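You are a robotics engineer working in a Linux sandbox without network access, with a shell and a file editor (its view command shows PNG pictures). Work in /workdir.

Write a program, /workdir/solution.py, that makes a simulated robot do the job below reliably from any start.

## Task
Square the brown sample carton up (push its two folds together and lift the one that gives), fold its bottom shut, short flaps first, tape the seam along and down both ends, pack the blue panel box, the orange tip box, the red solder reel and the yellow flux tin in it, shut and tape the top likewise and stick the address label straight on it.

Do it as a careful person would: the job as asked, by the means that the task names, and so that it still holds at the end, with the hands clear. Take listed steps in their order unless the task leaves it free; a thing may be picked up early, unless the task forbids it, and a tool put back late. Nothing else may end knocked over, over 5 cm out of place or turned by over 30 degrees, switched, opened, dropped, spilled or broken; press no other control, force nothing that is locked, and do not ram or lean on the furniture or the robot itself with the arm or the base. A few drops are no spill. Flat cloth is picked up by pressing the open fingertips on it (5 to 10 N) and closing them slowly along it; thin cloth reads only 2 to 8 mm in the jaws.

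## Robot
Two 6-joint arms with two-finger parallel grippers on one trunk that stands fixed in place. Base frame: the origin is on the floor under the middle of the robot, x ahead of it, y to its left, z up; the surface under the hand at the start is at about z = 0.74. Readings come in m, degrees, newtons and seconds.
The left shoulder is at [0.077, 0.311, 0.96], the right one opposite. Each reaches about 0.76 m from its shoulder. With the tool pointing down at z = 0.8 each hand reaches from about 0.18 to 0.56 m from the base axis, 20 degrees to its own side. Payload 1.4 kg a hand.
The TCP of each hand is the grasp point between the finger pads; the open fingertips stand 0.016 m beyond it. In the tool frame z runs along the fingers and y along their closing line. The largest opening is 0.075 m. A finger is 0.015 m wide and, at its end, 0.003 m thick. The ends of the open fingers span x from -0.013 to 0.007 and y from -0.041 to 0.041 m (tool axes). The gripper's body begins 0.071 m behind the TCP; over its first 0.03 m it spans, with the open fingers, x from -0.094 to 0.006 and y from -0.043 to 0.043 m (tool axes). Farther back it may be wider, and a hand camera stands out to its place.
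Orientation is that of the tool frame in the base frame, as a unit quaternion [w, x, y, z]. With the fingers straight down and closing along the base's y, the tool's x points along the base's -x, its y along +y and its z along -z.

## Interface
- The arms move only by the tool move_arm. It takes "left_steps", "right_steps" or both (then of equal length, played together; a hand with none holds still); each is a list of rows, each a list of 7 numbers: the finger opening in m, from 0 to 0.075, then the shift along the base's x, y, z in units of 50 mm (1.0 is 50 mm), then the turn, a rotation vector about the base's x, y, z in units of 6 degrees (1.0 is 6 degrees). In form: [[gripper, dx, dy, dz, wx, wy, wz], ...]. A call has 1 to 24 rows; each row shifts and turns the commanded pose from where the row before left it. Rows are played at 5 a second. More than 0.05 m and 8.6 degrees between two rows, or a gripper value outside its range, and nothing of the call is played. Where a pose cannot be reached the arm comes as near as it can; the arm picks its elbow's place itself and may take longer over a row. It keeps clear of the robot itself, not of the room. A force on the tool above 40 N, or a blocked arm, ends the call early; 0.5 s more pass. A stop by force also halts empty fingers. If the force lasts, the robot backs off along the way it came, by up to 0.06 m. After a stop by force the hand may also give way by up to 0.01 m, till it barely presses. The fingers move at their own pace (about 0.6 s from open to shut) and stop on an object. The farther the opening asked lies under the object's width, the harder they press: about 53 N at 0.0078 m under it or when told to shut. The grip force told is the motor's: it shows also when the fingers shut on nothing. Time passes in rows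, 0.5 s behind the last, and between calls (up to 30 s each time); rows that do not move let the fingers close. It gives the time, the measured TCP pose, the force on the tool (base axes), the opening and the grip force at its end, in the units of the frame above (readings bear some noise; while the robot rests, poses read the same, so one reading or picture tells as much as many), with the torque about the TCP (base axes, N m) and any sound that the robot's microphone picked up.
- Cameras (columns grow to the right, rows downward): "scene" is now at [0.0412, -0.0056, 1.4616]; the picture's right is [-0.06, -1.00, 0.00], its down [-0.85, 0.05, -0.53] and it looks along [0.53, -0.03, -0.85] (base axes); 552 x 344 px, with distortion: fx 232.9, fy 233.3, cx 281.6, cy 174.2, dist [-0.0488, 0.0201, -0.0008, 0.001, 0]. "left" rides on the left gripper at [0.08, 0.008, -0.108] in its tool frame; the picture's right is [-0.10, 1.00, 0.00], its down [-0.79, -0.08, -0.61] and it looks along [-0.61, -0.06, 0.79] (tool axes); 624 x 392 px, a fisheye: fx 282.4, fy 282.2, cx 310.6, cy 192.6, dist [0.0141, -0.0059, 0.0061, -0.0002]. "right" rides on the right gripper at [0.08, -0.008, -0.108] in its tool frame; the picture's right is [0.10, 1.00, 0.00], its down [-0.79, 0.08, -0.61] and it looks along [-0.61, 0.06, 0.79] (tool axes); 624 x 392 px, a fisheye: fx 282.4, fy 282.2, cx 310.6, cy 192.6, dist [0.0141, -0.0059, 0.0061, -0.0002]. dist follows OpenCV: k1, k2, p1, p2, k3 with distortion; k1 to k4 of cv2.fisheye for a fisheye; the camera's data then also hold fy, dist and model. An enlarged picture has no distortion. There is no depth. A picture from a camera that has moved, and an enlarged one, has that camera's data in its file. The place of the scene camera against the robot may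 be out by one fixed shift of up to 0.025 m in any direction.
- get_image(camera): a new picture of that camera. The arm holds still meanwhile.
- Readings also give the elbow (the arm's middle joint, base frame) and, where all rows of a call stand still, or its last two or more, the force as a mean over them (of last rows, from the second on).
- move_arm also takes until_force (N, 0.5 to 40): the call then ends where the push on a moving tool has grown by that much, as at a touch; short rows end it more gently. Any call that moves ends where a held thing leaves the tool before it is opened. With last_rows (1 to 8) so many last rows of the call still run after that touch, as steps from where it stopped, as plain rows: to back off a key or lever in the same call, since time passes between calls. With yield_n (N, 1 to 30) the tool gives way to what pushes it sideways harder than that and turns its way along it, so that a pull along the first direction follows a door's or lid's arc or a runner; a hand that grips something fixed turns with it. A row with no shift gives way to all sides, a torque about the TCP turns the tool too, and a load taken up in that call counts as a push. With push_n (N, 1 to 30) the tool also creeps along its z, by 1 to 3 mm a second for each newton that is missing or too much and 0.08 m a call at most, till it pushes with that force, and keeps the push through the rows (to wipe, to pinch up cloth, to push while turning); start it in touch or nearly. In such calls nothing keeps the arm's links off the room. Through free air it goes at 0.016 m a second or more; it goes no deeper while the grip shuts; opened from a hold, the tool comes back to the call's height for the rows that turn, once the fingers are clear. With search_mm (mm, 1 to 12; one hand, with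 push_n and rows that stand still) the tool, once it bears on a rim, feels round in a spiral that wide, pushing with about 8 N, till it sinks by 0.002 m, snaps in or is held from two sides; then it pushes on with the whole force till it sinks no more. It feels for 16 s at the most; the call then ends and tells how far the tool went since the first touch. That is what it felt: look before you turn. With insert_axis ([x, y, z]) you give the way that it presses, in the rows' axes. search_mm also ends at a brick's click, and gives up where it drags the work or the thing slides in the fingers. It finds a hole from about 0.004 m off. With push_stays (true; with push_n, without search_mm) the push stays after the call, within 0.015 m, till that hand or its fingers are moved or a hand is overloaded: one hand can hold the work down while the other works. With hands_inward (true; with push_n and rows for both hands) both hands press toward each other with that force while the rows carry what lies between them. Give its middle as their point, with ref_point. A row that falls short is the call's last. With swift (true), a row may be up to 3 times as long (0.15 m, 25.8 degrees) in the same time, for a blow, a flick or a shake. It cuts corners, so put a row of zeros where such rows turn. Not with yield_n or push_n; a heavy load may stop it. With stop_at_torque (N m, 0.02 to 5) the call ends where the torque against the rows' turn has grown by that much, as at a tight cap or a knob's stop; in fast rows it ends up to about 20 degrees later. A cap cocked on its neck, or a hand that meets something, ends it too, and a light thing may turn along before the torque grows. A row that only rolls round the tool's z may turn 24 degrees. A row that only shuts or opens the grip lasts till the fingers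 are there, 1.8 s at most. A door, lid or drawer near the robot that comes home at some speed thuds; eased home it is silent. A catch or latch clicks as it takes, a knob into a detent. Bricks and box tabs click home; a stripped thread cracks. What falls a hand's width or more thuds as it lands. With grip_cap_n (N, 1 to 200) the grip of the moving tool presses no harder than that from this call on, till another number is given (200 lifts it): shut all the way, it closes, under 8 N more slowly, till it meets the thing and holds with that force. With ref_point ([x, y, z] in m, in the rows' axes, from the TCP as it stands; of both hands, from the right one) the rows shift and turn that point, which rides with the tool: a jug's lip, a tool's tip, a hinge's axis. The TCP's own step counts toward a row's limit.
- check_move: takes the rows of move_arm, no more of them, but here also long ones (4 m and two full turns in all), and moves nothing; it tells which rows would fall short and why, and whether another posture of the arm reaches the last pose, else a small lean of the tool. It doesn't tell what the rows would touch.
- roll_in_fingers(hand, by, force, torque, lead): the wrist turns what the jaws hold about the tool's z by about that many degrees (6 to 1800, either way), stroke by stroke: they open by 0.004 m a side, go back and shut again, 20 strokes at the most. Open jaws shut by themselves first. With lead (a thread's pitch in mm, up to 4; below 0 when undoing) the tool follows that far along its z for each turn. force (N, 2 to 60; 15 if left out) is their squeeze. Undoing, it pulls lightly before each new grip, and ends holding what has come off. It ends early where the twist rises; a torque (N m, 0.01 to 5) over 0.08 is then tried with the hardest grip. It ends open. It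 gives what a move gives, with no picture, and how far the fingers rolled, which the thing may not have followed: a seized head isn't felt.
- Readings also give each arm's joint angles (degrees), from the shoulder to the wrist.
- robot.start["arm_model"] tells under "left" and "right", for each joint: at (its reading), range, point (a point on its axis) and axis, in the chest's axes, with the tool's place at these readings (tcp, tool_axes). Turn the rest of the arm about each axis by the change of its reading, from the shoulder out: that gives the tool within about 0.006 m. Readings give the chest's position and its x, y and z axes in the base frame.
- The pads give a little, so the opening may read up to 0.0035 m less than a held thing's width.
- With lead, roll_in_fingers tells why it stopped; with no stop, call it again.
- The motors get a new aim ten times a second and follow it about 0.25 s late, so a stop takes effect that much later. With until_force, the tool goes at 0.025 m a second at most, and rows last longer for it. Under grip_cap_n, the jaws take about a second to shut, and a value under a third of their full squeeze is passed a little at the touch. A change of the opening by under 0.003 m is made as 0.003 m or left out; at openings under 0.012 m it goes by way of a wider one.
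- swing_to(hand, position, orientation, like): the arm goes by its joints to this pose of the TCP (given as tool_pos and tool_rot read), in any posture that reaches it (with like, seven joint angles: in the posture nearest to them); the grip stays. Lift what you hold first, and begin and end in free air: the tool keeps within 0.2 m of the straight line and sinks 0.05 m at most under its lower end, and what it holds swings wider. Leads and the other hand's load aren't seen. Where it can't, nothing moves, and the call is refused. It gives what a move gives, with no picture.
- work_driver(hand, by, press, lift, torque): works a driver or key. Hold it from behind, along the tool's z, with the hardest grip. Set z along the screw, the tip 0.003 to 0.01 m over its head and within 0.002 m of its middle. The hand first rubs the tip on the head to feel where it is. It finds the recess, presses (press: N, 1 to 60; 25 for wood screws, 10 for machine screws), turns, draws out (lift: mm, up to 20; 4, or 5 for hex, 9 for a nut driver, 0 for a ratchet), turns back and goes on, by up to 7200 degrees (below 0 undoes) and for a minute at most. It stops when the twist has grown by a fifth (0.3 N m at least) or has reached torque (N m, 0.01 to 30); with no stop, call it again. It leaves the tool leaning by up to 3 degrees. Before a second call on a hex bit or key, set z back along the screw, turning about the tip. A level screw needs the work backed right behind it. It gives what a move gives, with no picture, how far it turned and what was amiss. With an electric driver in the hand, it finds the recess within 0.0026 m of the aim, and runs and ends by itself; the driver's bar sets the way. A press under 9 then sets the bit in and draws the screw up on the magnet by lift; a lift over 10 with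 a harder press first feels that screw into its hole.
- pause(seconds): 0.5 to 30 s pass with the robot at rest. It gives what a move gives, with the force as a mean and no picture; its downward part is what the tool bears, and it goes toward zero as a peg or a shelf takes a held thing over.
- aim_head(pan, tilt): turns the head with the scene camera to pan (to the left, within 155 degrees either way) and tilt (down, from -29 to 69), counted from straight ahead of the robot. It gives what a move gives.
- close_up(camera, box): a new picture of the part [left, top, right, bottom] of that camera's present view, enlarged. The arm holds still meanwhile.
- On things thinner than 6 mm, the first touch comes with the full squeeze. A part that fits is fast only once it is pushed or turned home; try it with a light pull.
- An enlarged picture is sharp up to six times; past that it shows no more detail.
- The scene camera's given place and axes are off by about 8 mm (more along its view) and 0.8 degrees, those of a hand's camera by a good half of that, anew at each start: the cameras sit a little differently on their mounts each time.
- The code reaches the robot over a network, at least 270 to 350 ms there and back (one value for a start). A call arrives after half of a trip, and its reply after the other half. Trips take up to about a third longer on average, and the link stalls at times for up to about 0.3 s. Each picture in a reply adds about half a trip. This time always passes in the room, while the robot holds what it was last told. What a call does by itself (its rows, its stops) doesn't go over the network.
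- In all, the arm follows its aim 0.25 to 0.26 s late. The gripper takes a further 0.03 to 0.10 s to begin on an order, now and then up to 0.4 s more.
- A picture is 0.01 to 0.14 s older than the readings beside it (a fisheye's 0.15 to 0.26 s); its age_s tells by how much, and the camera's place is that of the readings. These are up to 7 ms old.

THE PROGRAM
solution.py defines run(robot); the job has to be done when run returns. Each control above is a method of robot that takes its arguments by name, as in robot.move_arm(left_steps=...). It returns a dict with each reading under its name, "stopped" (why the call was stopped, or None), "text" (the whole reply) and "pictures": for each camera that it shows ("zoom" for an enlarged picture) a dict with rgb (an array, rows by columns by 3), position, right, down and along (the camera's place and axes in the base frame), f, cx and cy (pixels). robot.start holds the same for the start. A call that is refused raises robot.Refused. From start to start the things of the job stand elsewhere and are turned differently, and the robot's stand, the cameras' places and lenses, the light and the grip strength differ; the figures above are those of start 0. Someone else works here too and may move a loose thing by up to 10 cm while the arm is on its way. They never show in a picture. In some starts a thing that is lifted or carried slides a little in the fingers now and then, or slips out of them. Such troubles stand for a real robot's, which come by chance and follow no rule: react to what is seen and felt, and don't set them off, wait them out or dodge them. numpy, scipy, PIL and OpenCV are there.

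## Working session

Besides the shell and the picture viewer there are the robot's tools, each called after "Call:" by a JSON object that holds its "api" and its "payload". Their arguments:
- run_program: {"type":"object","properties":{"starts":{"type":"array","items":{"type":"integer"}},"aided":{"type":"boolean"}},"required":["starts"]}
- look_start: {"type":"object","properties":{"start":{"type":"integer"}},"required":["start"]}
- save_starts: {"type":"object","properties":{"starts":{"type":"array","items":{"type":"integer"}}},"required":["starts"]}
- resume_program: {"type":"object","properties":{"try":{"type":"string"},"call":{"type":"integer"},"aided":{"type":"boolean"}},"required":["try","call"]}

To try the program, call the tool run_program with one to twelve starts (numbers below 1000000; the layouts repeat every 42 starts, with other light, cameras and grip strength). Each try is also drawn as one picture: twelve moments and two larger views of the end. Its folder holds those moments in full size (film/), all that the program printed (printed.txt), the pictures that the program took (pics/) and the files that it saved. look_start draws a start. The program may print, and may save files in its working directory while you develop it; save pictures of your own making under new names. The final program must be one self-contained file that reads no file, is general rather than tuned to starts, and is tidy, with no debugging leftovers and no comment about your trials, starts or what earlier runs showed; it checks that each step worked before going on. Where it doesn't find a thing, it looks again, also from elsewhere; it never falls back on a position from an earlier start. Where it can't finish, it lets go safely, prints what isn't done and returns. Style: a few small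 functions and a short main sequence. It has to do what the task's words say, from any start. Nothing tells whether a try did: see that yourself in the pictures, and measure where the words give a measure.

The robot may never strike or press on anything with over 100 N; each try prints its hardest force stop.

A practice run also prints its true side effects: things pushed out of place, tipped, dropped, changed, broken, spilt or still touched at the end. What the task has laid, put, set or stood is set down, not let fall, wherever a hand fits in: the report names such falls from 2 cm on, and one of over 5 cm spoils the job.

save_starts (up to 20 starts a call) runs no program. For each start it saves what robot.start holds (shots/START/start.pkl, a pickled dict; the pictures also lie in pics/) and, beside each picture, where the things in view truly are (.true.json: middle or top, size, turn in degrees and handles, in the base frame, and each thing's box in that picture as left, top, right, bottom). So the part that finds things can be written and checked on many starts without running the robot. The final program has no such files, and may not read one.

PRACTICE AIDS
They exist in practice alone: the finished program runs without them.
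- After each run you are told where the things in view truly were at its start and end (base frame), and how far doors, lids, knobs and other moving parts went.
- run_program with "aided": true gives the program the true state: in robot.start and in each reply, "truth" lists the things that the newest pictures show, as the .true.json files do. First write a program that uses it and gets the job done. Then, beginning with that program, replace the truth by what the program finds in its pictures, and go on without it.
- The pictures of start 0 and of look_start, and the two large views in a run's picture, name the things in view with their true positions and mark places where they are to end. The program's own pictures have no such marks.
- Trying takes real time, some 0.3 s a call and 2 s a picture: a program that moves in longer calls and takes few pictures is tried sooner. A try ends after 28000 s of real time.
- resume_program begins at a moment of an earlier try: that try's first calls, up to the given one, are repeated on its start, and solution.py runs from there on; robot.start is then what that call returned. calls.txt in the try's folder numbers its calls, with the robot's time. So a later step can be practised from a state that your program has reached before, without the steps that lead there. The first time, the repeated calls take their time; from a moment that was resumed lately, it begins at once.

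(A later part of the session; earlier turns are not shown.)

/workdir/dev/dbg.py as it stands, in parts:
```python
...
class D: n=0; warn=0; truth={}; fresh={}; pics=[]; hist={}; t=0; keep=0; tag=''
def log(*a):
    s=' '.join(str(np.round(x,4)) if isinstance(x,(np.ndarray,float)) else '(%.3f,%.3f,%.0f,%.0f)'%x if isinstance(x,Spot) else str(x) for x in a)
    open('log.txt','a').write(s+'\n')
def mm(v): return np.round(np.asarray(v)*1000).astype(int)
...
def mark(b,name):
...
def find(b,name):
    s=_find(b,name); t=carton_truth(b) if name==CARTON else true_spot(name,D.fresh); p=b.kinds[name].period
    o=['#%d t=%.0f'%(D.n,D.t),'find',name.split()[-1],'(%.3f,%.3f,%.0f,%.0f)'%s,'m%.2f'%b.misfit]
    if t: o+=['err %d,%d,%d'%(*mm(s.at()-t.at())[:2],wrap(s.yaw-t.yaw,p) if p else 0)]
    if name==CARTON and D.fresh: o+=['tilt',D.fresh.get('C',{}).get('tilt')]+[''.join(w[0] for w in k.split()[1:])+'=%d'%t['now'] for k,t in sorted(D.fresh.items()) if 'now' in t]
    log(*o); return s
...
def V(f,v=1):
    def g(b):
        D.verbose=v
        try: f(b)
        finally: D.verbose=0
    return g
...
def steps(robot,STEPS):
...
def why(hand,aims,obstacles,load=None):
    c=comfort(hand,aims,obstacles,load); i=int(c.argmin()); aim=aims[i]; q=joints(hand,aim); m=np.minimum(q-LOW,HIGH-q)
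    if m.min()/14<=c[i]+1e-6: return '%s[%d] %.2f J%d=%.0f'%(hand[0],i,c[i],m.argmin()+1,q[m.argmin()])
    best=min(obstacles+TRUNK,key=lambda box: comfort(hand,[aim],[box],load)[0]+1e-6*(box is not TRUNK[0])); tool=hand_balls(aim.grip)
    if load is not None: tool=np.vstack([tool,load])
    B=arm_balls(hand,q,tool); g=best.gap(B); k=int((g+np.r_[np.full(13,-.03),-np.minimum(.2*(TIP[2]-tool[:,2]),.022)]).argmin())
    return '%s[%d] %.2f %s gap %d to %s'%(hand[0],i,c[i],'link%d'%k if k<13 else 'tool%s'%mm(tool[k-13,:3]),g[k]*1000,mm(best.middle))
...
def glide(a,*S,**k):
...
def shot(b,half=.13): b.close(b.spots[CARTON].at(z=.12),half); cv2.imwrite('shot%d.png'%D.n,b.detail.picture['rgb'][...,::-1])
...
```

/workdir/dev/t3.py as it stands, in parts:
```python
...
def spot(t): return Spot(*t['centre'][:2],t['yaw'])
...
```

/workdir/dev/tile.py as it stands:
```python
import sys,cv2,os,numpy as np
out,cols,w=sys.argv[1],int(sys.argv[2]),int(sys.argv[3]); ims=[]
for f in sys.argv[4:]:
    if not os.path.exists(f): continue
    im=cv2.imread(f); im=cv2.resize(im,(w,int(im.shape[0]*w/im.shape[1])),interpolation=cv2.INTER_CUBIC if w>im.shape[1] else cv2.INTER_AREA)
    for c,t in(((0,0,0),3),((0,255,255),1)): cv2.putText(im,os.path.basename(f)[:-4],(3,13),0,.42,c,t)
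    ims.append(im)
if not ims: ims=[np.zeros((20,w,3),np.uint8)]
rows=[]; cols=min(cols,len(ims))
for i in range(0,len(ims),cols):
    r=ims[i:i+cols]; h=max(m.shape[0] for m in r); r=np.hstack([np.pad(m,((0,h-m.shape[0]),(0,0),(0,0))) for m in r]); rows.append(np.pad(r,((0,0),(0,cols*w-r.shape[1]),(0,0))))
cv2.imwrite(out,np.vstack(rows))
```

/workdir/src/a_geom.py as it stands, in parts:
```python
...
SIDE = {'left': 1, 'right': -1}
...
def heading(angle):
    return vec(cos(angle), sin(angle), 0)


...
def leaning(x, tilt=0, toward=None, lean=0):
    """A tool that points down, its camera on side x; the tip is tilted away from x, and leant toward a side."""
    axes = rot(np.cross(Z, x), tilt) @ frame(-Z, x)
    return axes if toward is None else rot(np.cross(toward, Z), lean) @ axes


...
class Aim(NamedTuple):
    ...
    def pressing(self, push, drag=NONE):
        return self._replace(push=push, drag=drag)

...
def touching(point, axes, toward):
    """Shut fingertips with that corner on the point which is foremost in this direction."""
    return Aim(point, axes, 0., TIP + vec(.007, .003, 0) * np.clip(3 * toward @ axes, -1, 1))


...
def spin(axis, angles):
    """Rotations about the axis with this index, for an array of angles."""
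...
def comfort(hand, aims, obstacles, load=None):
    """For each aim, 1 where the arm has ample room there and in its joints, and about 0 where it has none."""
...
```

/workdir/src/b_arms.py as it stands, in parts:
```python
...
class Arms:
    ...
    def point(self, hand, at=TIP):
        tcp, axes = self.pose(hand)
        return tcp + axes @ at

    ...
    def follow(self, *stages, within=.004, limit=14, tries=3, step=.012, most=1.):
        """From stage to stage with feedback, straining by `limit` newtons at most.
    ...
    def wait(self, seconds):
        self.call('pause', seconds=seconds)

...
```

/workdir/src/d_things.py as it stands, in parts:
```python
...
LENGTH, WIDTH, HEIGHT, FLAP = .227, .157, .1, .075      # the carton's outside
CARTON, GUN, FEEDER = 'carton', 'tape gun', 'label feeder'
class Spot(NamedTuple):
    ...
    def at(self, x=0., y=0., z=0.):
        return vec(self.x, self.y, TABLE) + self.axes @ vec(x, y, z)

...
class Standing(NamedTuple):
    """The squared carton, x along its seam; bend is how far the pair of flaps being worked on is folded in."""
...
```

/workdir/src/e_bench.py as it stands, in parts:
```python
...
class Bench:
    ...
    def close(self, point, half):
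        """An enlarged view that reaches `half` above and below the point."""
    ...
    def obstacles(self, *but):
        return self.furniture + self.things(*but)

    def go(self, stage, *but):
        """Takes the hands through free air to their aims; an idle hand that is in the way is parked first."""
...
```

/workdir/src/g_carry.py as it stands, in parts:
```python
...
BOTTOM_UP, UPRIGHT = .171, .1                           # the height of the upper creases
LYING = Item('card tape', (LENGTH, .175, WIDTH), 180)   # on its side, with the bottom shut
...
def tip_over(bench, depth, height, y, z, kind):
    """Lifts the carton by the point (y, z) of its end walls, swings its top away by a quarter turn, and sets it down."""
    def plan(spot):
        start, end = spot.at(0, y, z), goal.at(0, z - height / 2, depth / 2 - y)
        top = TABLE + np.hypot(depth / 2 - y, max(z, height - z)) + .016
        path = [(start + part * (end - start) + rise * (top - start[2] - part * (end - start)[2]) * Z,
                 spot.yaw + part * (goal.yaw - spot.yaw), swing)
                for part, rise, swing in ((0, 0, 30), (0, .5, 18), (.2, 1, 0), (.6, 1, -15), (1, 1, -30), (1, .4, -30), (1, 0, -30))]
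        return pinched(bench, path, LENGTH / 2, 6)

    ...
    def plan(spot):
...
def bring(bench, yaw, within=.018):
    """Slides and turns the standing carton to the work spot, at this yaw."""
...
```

```bash
cd /workdir; cat > dev/y1.py <<'E'
def over(b):
    bring(b,-90); mark(b,'brought')
    D.split=1; D.keep=0
    global carry
    _c=carry
    def carry(b,plan):
        def p(spot):
            r=plan(spot); log('   style',r[2],'%.2f'%r[1]); return r
        V(lambda b:_c(b,p),2)(b)
    tip_over(b, WIDTH, LYING.size[1], -.045, .113, LYING); shot(b,.17); mark(b,'tip1')
    tip_over(b, LYING.size[1], WIDTH, -.024, WIDTH / 2, Standing(UPRIGHT, 'short')); shot(b,.17)
def run(robot):
    steps(robot,[('tape',0),('over',over)])
E
dev/res "102_start0:tape" dev/y1.py; python3 dev/tile.py view/t.png 3 520 runs/102_start0/shot506.png runs/102_start3/shot404.png runs/102_start6/shot405.png
```

```text
runs/102_start0 tape call 467
19:17:47
```

Call:
{"api": "resume_program", "payload": {"try": "102_start0", "call": 467, "aided": true}}

```text
start 0: the program ran to its end; ended at 1051 s after 76 calls; force stops 0; side effects: none; picture: runs/106_start0/film.png
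truly, at the start (base frame, m): brown sample carton middle [0.383, 0.045, 0.742], turned -84.0 degrees; blue panel box middle [0.605, 0.133, 0.759], turned -42.0 degrees; brown sample carton inside top [0.341, 0.041, 0.818], turned -84.0 degrees; orange tip box middle [0.675, -0.425, 0.752], turned 100.0 degrees; red solder reel middle [0.546, 0.259, 0.756], turned 84.0 degrees; yellow flux tin middle [0.498, -0.507, 0.755], turned 174.0 degrees; address label middle [0.324, 0.3, 0.815], turned -103.0 degrees; label feeder middle [0.356, 0.293, 0.777], turned -103.0 degrees; red tape gun middle [0.419, -0.306, 0.769], turned 10.0 degrees; brown sample carton right bottom flap middle [0.32, -0.148, 0.744], turned to -0.0 degrees (shut 90.0, open 0.0); brown sample carton back bottom flap middle [0.313, -0.113, 0.751], turned to 0.0 degrees (shut 90.0, open 0.0); brown sample carton right wall middle [0.402, -0.139, 0.744], turned to 2.0 degrees (shut 90.0, open 0.0)
truly, at the end (base frame, m): brown sample carton middle [0.423, -0.008, 0.742], turned 100.0 degrees; blue panel box middle [0.619, 0.378, 0.759], turned -15.0 degrees; brown sample carton inside top [0.465, 0.0, 0.818], turned 100.0 degrees; orange tip box middle [0.675, -0.425, 0.752], turned 100.0 degrees; red solder reel middle [0.546, 0.259, 0.756], turned 84.0 degrees; yellow flux tin middle [0.498, -0.507, 0.755], turned 174.0 degrees; address label middle [0.324, 0.3, 0.815], turned -103.0 degrees; brown sample carton right wall middle [0.404, 0.103, 0.819], turned to 90.0 degrees (shut 90.0, open 0.0); brown sample carton left top flap middle [0.36, -0.131, 0.819], turned to 0.8 degrees (shut 90.0, open 0.0); brown sample carton left wall middle [0.442, -0.118, 0.819], turned to 90.0 degrees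 (shut 90.0, open 0.0); brown sample carton right top flap middle [0.323, 0.088, 0.818], turned to 1.2 degrees (shut 90.0, open 0.0); brown sample carton back wall middle [0.423, -0.008, 0.895], turned to 90.0 degrees (shut 90.0, open 0.0); brown sample carton left bottom flap middle [0.478, -0.073, 0.819], turned to 92.1 degrees (shut 90.0, open 0.0); brown sample carton back bottom flap middle [0.471, 0.0, 0.857], turned to 90.1 degrees (shut 90.0, open 0.0); brown sample carton back top flap middle [0.338, -0.022, 0.895], turned to 0.2 degrees (shut 90.0, open 0.0); label feeder middle [0.356, 0.293, 0.777], turned -103.0 degrees
truly, parts that move: brown sample carton right bottom flap turns from 90 (shut) to 0 (open) degrees: -0 at the start, -0 to 147.6 on the way, 89.8 at the end; brown sample carton back bottom flap turns from 90 (shut) to 0 (open) degrees: 0 at the start, -3.8 to 90.4 on the way, 90.1 at the end; brown sample carton right wall turns from 90 (shut) to 0 (open) degrees: 2 at the start, 2 to 135 on the way, 90 at the end; brown sample carton left bottom flap turns from 90 (shut) to 0 (open) degrees: 0 at the start, 0 to 154.7 on the way, 92.1 at the end; brown sample carton left wall turns from 90 (shut) to 0 (open) degrees: 2 at the start, 2 to 135 on the way, 90 at the end; brown sample carton back wall turns from 90 (shut) to 0 (open) degrees: 178 at the start, 45 to 178 on the way, 90 at the end; brown sample carton back top flap turns from 90 (shut) to 0 (open) degrees: 0 at the start, 0 to 4.5 on the way, 0.2 at the end; brown sample carton front top flap turns from 90 (shut) to 0 (open) degrees: 0 at the start, -2.4 to 3.7 on the way, 0.3 at the end
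```

```bash
cd /workdir; dev/lg 106 brought 60 | sed -E 's/ [a-z]{2,3}f=[0-9]+//g'
```

```text
runs/106_start0
== brought call 479 t=963
 style {'left': (30, 15, 50), 'right': (30, 15, 65)} 0.76
#482 t=970 find carton (0.389,-0.019,-88,88) m0.03 err 1,2,0 tilt 90 lw=90
#484 L [3 -1 -1] [0 2 2] w0 R [0 1 2] [-1 0 1] w0 [465 -17] 92.0 90 lw=90
#486 L [0 -6 6] [-4 4 2] w0 R [-2 5 2] [0 -7 0] w0 [466 -17] 91.0 90 lw=90
#488 L [-4 -4 -2] [0 4 -3] w0 R [-2 6 1] [-1 -3 -1] w0 [463 -11] 94.0 76 lw=90
#490 L [-3 -4 -1] [-2 5 -2] w0 R [0 5 0] [0 -4 1] w0 [335 -13] 91.0 12 lw=90
#492 L [-1 -21 12] [-2 0 -1] w0 R [-3 19 8] [-1 0 0] w0 [354 -13] 92.0 0 lw=90
#494 L [0 -23 13] [-5 0 -1] w0 R [-1 20 9] [-2 -1 0] w0 [354 -13] 92.0 0 lw=90
#496 L [2 -22 15] [1 0 1] w0 R [0 20 10] [0 1 1] w0 [354 -13] 92.0 0 lw=90
#498 L [2 -22 15] [1 -1 2] w0 R [1 21 10] [-2 0 1] w0 [354 -13] 92.0 0 lw=90
#500 L [2 -22 15] [1 0 1] w0 R [1 21 10] [0 0 0] w0 [354 -13] 92.0 0 lw=90
#502 L [0 -16 2] [5 -1 0] w0 R [0 17 1] [0 1 0] w0 [354 -13] 92.0 0 lw=90
#504 L [3 -2 -1] [-1 1 0] w0 R [0 3 0] [-1 0 -1] w0 [354 -13] 92.0 0 lw=90
#506 L [2 -3 -5] [0 0 -1] w0 R [0 2 -3] [-1 1 -1] w0 [354 -13] 92.0 0 lw=90
#507 t=1002 find carton (0.312,-0.011,-89,0) m0.03 err -42,3,0 tilt 0 lw=90
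== tip1 call 508 t=1002
 low comfort pinched 0.11
 style {'left': (30, 0, 65), 'right': (30, 0, 65)} 0.11
#511 t=1012 find carton (0.318,-0.014,-87,0) m0.05 err -36,0,1 tilt 0 lw=90
#513 L [4 -1 -2] [0 0 2] w0 R [1 1 0] [0 -1 1] w0 [354 -13] 92.0 0 lw=90
#515 L [1 -1 -2] [0 0 0] w0 R [1 0 0] [0 0 -1] w0 [354 -13] 92.0 0 lw=90
#517 L [0 -9 8] [0 4 -1] w0 R [-4 9 6] [0 -4 0] w0 [369 -3] 98.0 0 lw=90
#519 L [-1 -16 14] [0 -1 0] w0 R [-5 15 10] [-4 1 -1] w0 [409 -11] 95.0 0 lw=90
#521 L [0 -15 14] [-3 0 -1] w0 R [-4 14 9] [-5 1 -1] w0 [416 -11] 98.0 3 lw=90
#523 L [1 -17 15] [-4 0 0] w0 R [0 17 10] [-4 0 0] w0 [423 -8] 100.0 0 lw=90
#525 L [3 -20 17] [-2 0 0] w0 R [1 18 10] [-3 0 -1] w0 [423 -8] 100.0 0 lw=90
#527 L [4 -23 37] [-2 0 5] w0 R [0 20 28] [3 -2 6] w0 [423 -8] 100.0 0 lw=90
#529 L [6 -30 53] [-4 0 8] w0 R [1 20 42] [-1 -4 10] w0 [423 -8] 100.0 0 lw=90
#531 L [7 -30 53] [0 -1 8] w0 R [1 20 42] [0 -3 9] w0 [423 -8] 100.0 0 lw=90
#533 L [5 -30 51] [0 0 16] w0 R [1 20 41] [4 -4 15] w0 [423 -8] 100.0 0 lw=90
#535 L [8 -31 51] [-2 0 15] w0 R [1 20 41] [1 -4 15] w0 [423 -8] 100.0 0 lw=90
#537 L [8 -33 52] [1 1 14] w0 R [1 20 41] [1 -4 14] w0 [423 -8] 100.0 0 lw=90
#539 L [5 -21 51] [1 0 13] w0 R [0 3 11] [-1 0 1] w0 [423 -8] 100.0 0 lw=90
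#541 L [6 -3 -1] [1 -1 0] w0 R [-1 2 -3] [-2 0 -1] w0 [423 -8] 100.0 0 lw=90
#542 t=1050 find carton (0.379,-0.013,-80,8) m0.01 err -44,-5,0 tilt 0 lw=90
== over call 543 t=1050
real 121 sim 1050 calls 543
```

View /workdir/view/t.png

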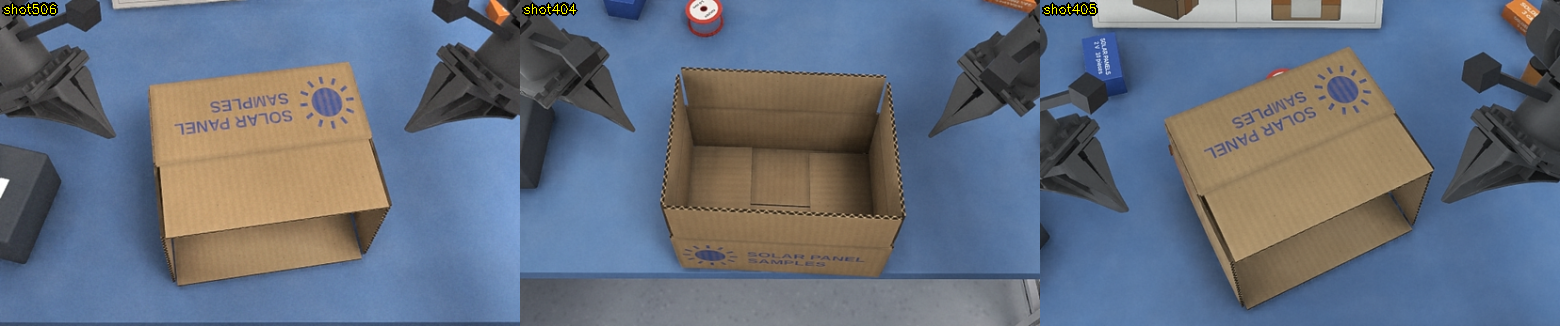

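```bash
cd /workdir; sed -n '/^def leaning/,/^class Box/p;/^TIP/,/^def spin/p;/^def hand_balls/,$p' src/a_geom.py; grep -n -E '^(LOW|HIGH|STIFF|FRICT)' src/a_geom.py
```

```text
def leaning(x, tilt=0, toward=None, lean=0):
    """A tool that points down, its camera on side x; the tip is tilted away from x, and leant toward a side."""
    axes = rot(np.cross(Z, x), tilt) @ frame(-Z, x)
    return axes if toward is None else rot(np.cross(toward, Z), lean) @ axes


class Box(NamedTuple):
TIP = vec(0, 0, .016)                           # the fingertips, in the tool's frame
TRUNK = [Box(vec(0, 0, .8), vec(.155, .4, .105)), Box(vec(0, 0, 1.25), vec(.05, .05, .35))]


class Aim(NamedTuple):
    """Where a point that rides with the tool is to be, the force that it is to press with, and the drag to expect."""
    point: np.ndarray
    axes: np.ndarray
    grip: float = 0.
    at: np.ndarray = TIP
    push: np.ndarray = NONE
    drag: np.ndarray = NONE

    @property
    def tcp(self):
        return self.point - self.axes @ self.at

    def moved(self, shift):
        return self._replace(point=self.point + shift)

    def pressing(self, push, drag=NONE):
        return self._replace(push=push, drag=drag)

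    def opened(self, grip):
        return self._replace(grip=grip)


class Hold(NamedTuple):
    """The TCP and the tool's axes in the frame of a gripped thing."""
    tcp: np.ndarray
    axes: np.ndarray

    def aim(self, point, axes, at, grip=0.):
        """Puts the thing's own point `at` on the point, with the thing turned to these axes."""
        return Aim(point, axes @ self.axes, grip, (at - self.tcp) @ self.axes)

    def load(self, balls):
        return placed(balls, -self.tcp @ self.axes, self.axes.T)


def touching(point, axes, toward):
    """Shut fingertips with that corner on the point which is foremost in this direction."""
    return Aim(point, axes, 0., TIP + vec(.007, .003, 0) * np.clip(3 * toward @ axes, -1, 1))


def outward(hand, point):
    """The level direction from the hand's shoulder to the point."""
    return unit((point - vec(.06, .3 * SIDE[hand], 0)) * vec(1, 1, 0))


def spin(axis, angles):
def hand_balls(width):
    """The gripper and its camera as balls, in the tool's frame."""
    parts = [beads((-.044, 0, -.11), (-.044, 0, -.166), .04, 3), beads((0, 0, -.135), (.07, 0, -.128), .01, 4),
             vec(.091, 0, -.122, .02)]
    thick = np.linspace(.003, .013, 7)
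    for s in (1, -1):
        y = s * width / 2
        parts += [beads((.004, y + s * .002, .013), (-.005, y + s * .013, -.06), thick, 7),
                  beads((-.005, y + s * .002, .013), (-.08, y + s * .013, -.06), thick, 7),
                  beads((-.012, s * .025, -.088), (-.076, s * .025, -.088), .02, 4)]
    return np.vstack(parts)


def arm_balls(hand, q, tool_balls):
    """An arm with the balls that ride on its tool, at joint angles q."""
    tcp, axes, (shoulder, elbow, crook, pitch, wrist, motor) = forward(hand, q)
    centres = np.concatenate([np.linspace(shoulder, elbow, 6, axis=-2)[..., 2:, :],
                              np.linspace(crook, pitch, 7, axis=-2), np.stack([wrist, motor], -2)], -2)
    links = np.concatenate([centres, np.full((*centres.shape[:-1], 1), .046)], -1)
    return np.concatenate([links, placed(tool_balls, tcp, axes)], -2)


def comfort(hand, aims, obstacles, load=None):
    """For each aim, 1 where the arm has ample room there and in its joints, and about 0 where it has none."""
    q = inverse(hand, np.array([aim.tcp for aim in aims]), np.array([aim.axes for aim in aims]))
    tool = hand_balls(aims[0].grip)
    need = np.minimum(.2 * (TIP[2] - tool[:, 2]), .022)
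    if load is not None:
        tool, need = np.vstack([tool, load]), np.r_[need, np.full(len(load), .012)]
    balls = arm_balls(hand, q, tool)
    need = np.r_[np.full(balls.shape[1] - len(need), .03), need]
    room = np.min([(box.gap(balls) + .004) / (need + .004) for box in obstacles + TRUNK], (0, 2))
    return np.minimum(np.minimum(room, 1), np.minimum(q - LOW, HIGH - q).min(-1) / 14)


def easiest(hand, way, obstacles, *ranges, load=None):
    """The style for which way(hand, *style), a list of aims, is most comfortable, and its score.

    A style has one value from each range, whose first values are preferred.
    """
    styles = list(product(*ranges))
    aims = [aim for style in styles for aim in way(hand, *style)]
    scores = comfort(hand, aims, obstacles, load).reshape(len(styles), -1).min(1)
    scores -= .03 * np.sum(list(product(*(range(len(values)) for values in ranges))), 1)
    return styles[scores.argmax()], scores.max()


def either(way, obstacles, *ranges, hands=SIDE, load=None):
    """The easiest way of any one hand as stages ({hand: aim}), and its score."""
    best = {hand: easiest(hand, way, obstacles, *ranges, load=load) for hand in hands}
    hand = max(best, key=lambda hand: best[hand][1])
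    return [{hand: aim} for aim in way(hand, *best[hand][0])], best[hand][1]


def together(way, obstacles, *ranges):
    """The easiest ways of both hands as stages ({hand: aim}), the worse score, and their styles."""
    styles, scores = zip(*(easiest(hand, way, obstacles, *ranges) for hand in SIDE))
    ways = [way(hand, *style) for hand, style in zip(SIDE, styles)]
    return [dict(zip(SIDE, aims)) for aims in zip(*ways)], min(scores), dict(zip(SIDE, styles))
115:LOW = vec(-148, -88, 16, -88, 2, -118)
116:HIGH = vec(173, 118, 175, 88, 178, 118)
117:STIFFNESS = vec(80, 80, 80, 10, 10, 10)         # N m per radian
118:FRICTION = vec(1, 1, 1, .15, .15, .15)          # N m
```

```bash
cd /workdir; cat > dev/y1.py <<'E'
def trial(b,tag,axes_of,force,width=0.):
    a=b.arms; spot=b.find(CARTON)
    def aim(hand,off=0.,up=0.):
        inward=SIDE[hand]*heading(spot.yaw)
        t=touching(spot.at(0,0,.135+up)-(LENGTH/2+off)*inward,axes_of(hand,inward),inward)
        return t._replace(grip=width).pressing(force*inward*(off==0))
    S=lambda *k:{h:aim(h,*k) for h in SIDE}
    c=min(comfort(h,[aim(h,.04,.03),aim(h),aim(h,0,.03)],b.obstacles(CARTON)).min() for h in SIDE)
    if c<.05: log(tag,'comfort %.2f'%c, why('left',[aim('left',.04,.03),aim('left'),aim('left',0,.03)],b.obstacles(CARTON))); return
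    b.go(S(.04,.03)); a.follow(S(.012)); a.glide(S(),step=.008); a.glide(S(0,.03),step=.01); o=[]
    for i in range(3):
        b.close(spot.at(z=.1),.2); T=D.fresh.get('C',{}); o+=['t%.0f z%d tilt%s'%(D.t,T.get('centre',[0,0,0])[2]*1000-864,T.get('tilt'))]
        if i<2: a.wait(2)
    log(tag,'c%.2f'%c,*o,'F',[round(a.reading[h+'_ft_force'][1]) for h in SIDE],'dz',[mm(a.point(h,aim(h).at)-aim(h).point)[2] for h in SIDE])
    a.glide(S(),step=.01); a.lead={h:np.zeros(6) for h in SIDE}; a.glide(S(.012),S(.04,.03))
def over(b):
    bring(b,-90)
    old=lambda lean,roll:(lambda h,i:leaning(heading(180+SIDE[h]*roll),0,i,lean))
    side=lambda tilt,turn=0:(lambda h,i:leaning(spin(2,SIDE[h]*turn)@-i,tilt))
    trial(b,'old 30/50 6N',old(30,50),6); trial(b,'old 30/50 12N',old(30,50),12)
    trial(b,'old 30/0 6N',old(30,0),6); trial(b,'old 55/0 6N',old(55,0),6); trial(b,'old 55/30 6N',old(55,30),6)
    trial(b,'side 45',side(45),6); trial(b,'side 60',side(60),6); trial(b,'side 45 open',side(45),6,.03); trial(b,'side 75',side(75,20),6)
def run(robot):
    steps(robot,[('tape',0),('over',over)])
E
dev/res "102_start0:tape" dev/y1.py
```

```text
runs/102_start0 tape call 467
19:37:30
```

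Call:
{"api": "resume_program", "payload": {"try": "102_start0", "call": 467, "aided": true}}

```text
start 0: the program ran to its end; ended at 1138 s after 124 calls; force stops 0; side effects: none; picture: runs/107_start0/film.png
truly, at the start (base frame, m): brown sample carton middle [0.383, 0.045, 0.742], turned -84.0 degrees; blue panel box middle [0.605, 0.133, 0.759], turned -42.0 degrees; brown sample carton inside top [0.341, 0.041, 0.818], turned -84.0 degrees; orange tip box middle [0.675, -0.425, 0.752], turned 100.0 degrees; red solder reel middle [0.546, 0.259, 0.756], turned 84.0 degrees; yellow flux tin middle [0.498, -0.507, 0.755], turned 174.0 degrees; address label middle [0.324, 0.3, 0.815], turned -103.0 degrees; label feeder middle [0.356, 0.293, 0.777], turned -103.0 degrees; red tape gun middle [0.419, -0.306, 0.769], turned 10.0 degrees; brown sample carton right bottom flap middle [0.32, -0.148, 0.744], turned to -0.0 degrees (shut 90.0, open 0.0); brown sample carton back bottom flap middle [0.313, -0.113, 0.751], turned to 0.0 degrees (shut 90.0, open 0.0); brown sample carton right wall middle [0.402, -0.139, 0.744], turned to 2.0 degrees (shut 90.0, open 0.0)
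truly, at the end (base frame, m): brown sample carton middle [0.472, -0.004, 0.864], turned 91.0 degrees; blue panel box middle [0.619, 0.378, 0.759], turned -15.0 degrees; brown sample carton inside top [0.395, -0.006, 0.906], turned 91.0 degrees; orange tip box middle [0.675, -0.425, 0.752], turned 100.0 degrees; red solder reel middle [0.546, 0.259, 0.756], turned 84.0 degrees; yellow flux tin middle [0.498, -0.507, 0.755], turned 174.0 degrees; address label middle [0.324, 0.3, 0.815], turned -103.0 degrees; brown sample carton right wall middle [0.392, 0.106, 0.864], turned to 90.1 degrees (shut 90.0, open 0.0); brown sample carton left wall middle [0.397, -0.118, 0.864], turned to 90.1 degrees (shut 90.0, open 0.0); brown sample carton left bottom flap middle [0.396, -0.08, 0.906], turned to 93.3 degrees (shut 90.0, open 0.0); brown sample carton right bottom flap middle [0.393, 0.068, 0.908], turned to 89.7 degrees (shut 90.0, open 0.0); brown sample carton right top flap middle [0.392, 0.106, 0.782], turned to 0.0 degrees (shut 90.0, open 0.0); brown sample carton left top flap middle [0.397, -0.118, 0.782], turned to -0.0 degrees (shut 90.0, open 0.0); brown sample carton back bottom flap middle [0.356, -0.007, 0.912], turned to 89.6 degrees (shut 90.0, open 0.0); brown sample carton front bottom flap middle [0.433, -0.005, 0.912], turned to 89.7 degrees (shut 90.0, open 0.0); label feeder middle [0.356, 0.293, 0.777], turned -103.0 degrees
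truly, parts that move: brown sample carton right bottom flap turns from 90 (shut) to 0 (open) degrees: -0 at the start, -0 to 91.1 on the way, 89.7 at the end; brown sample carton back bottom flap turns from 90 (shut) to 0 (open) degrees: 0 at the start, 0 to 90.4 on the way, 89.6 at the end; brown sample carton right wall turns from 90 (shut) to 0 (open) degrees: 2 at the start, 2 to 90.1 on the way, 90.1 at the end; brown sample carton back wall turns from 90 (shut) to 0 (open) degrees: 89.9 at the start, 89.9 to 89.9 on the way, 89.9 at the end; brown sample carton left bottom flap turns from 90 (shut) to 0 (open) degrees: 93.5 at the start, 93.3 to 93.5 on the way, 93.3 at the end; brown sample carton back top flap turns from 90 (shut) to 0 (open) degrees: 1.5 at the start, 1.5 to 1.5 on the way, 1.5 at the end; brown sample carton left wall turns from 90 (shut) to 0 (open) degrees: 90.1 at the start, 90.1 to 90.1 on the way, 90.1 at the end; brown sample carton left top flap turns from 90 (shut) to 0 (open) degrees: -0 at the start, -0 to -0 on the way, -0 at the end
```

```bash
cd /workdir; dev/lg 107 - 60 | grep -v find
```

```text
runs/107_start0
old 30/50 6N c1.00 t972 z25 tilt90 t976 z25 tilt90 t979 z25 tilt90 F [4, -6] dz [np.int64(30), np.int64(29)]
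old 30/50 12N c1.00 t993 z25 tilt89 t996 z25 tilt89 t1000 z25 tilt89 F [11, -10] dz [np.int64(30), np.int64(33)]
old 30/0 6N c1.00 t1016 z25 tilt90 t1019 z26 tilt90 t1023 z26 tilt90 F [5, -5] dz [np.int64(29), np.int64(28)]
old 55/0 6N c1.00 t1037 z0 tilt90 t1040 z0 tilt90 t1044 z0 tilt90 F [3, -4] dz [np.int64(31), np.int64(33)]
old 55/30 6N c1.00 t1058 z0 tilt90 t1062 z0 tilt90 t1065 z0 tilt90 F [3, -3] dz [np.int64(31), np.int64(32)]
side 45 c1.00 t1086 z0 tilt90 t1089 z0 tilt90 t1093 z0 tilt90 F [5, -5] dz [np.int64(33), np.int64(28)]
side 60 c1.00 t1106 z1 tilt90 t1110 z1 tilt90 t1113 z1 tilt90 F [4, -5] dz [np.int64(31), np.int64(31)]
side 45 open c1.00 t1126 z0 tilt90 t1130 z0 tilt90 t1133 z0 tilt90 F [5, -5] dz [np.int64(30), np.int64(30)]
side 75 comfort -0.50 l[1] -0.50 tool[91 0 -122] gap -17 to [357 292 778]
== over call 591 t=1138
real 184 sim 1138 calls 591
```

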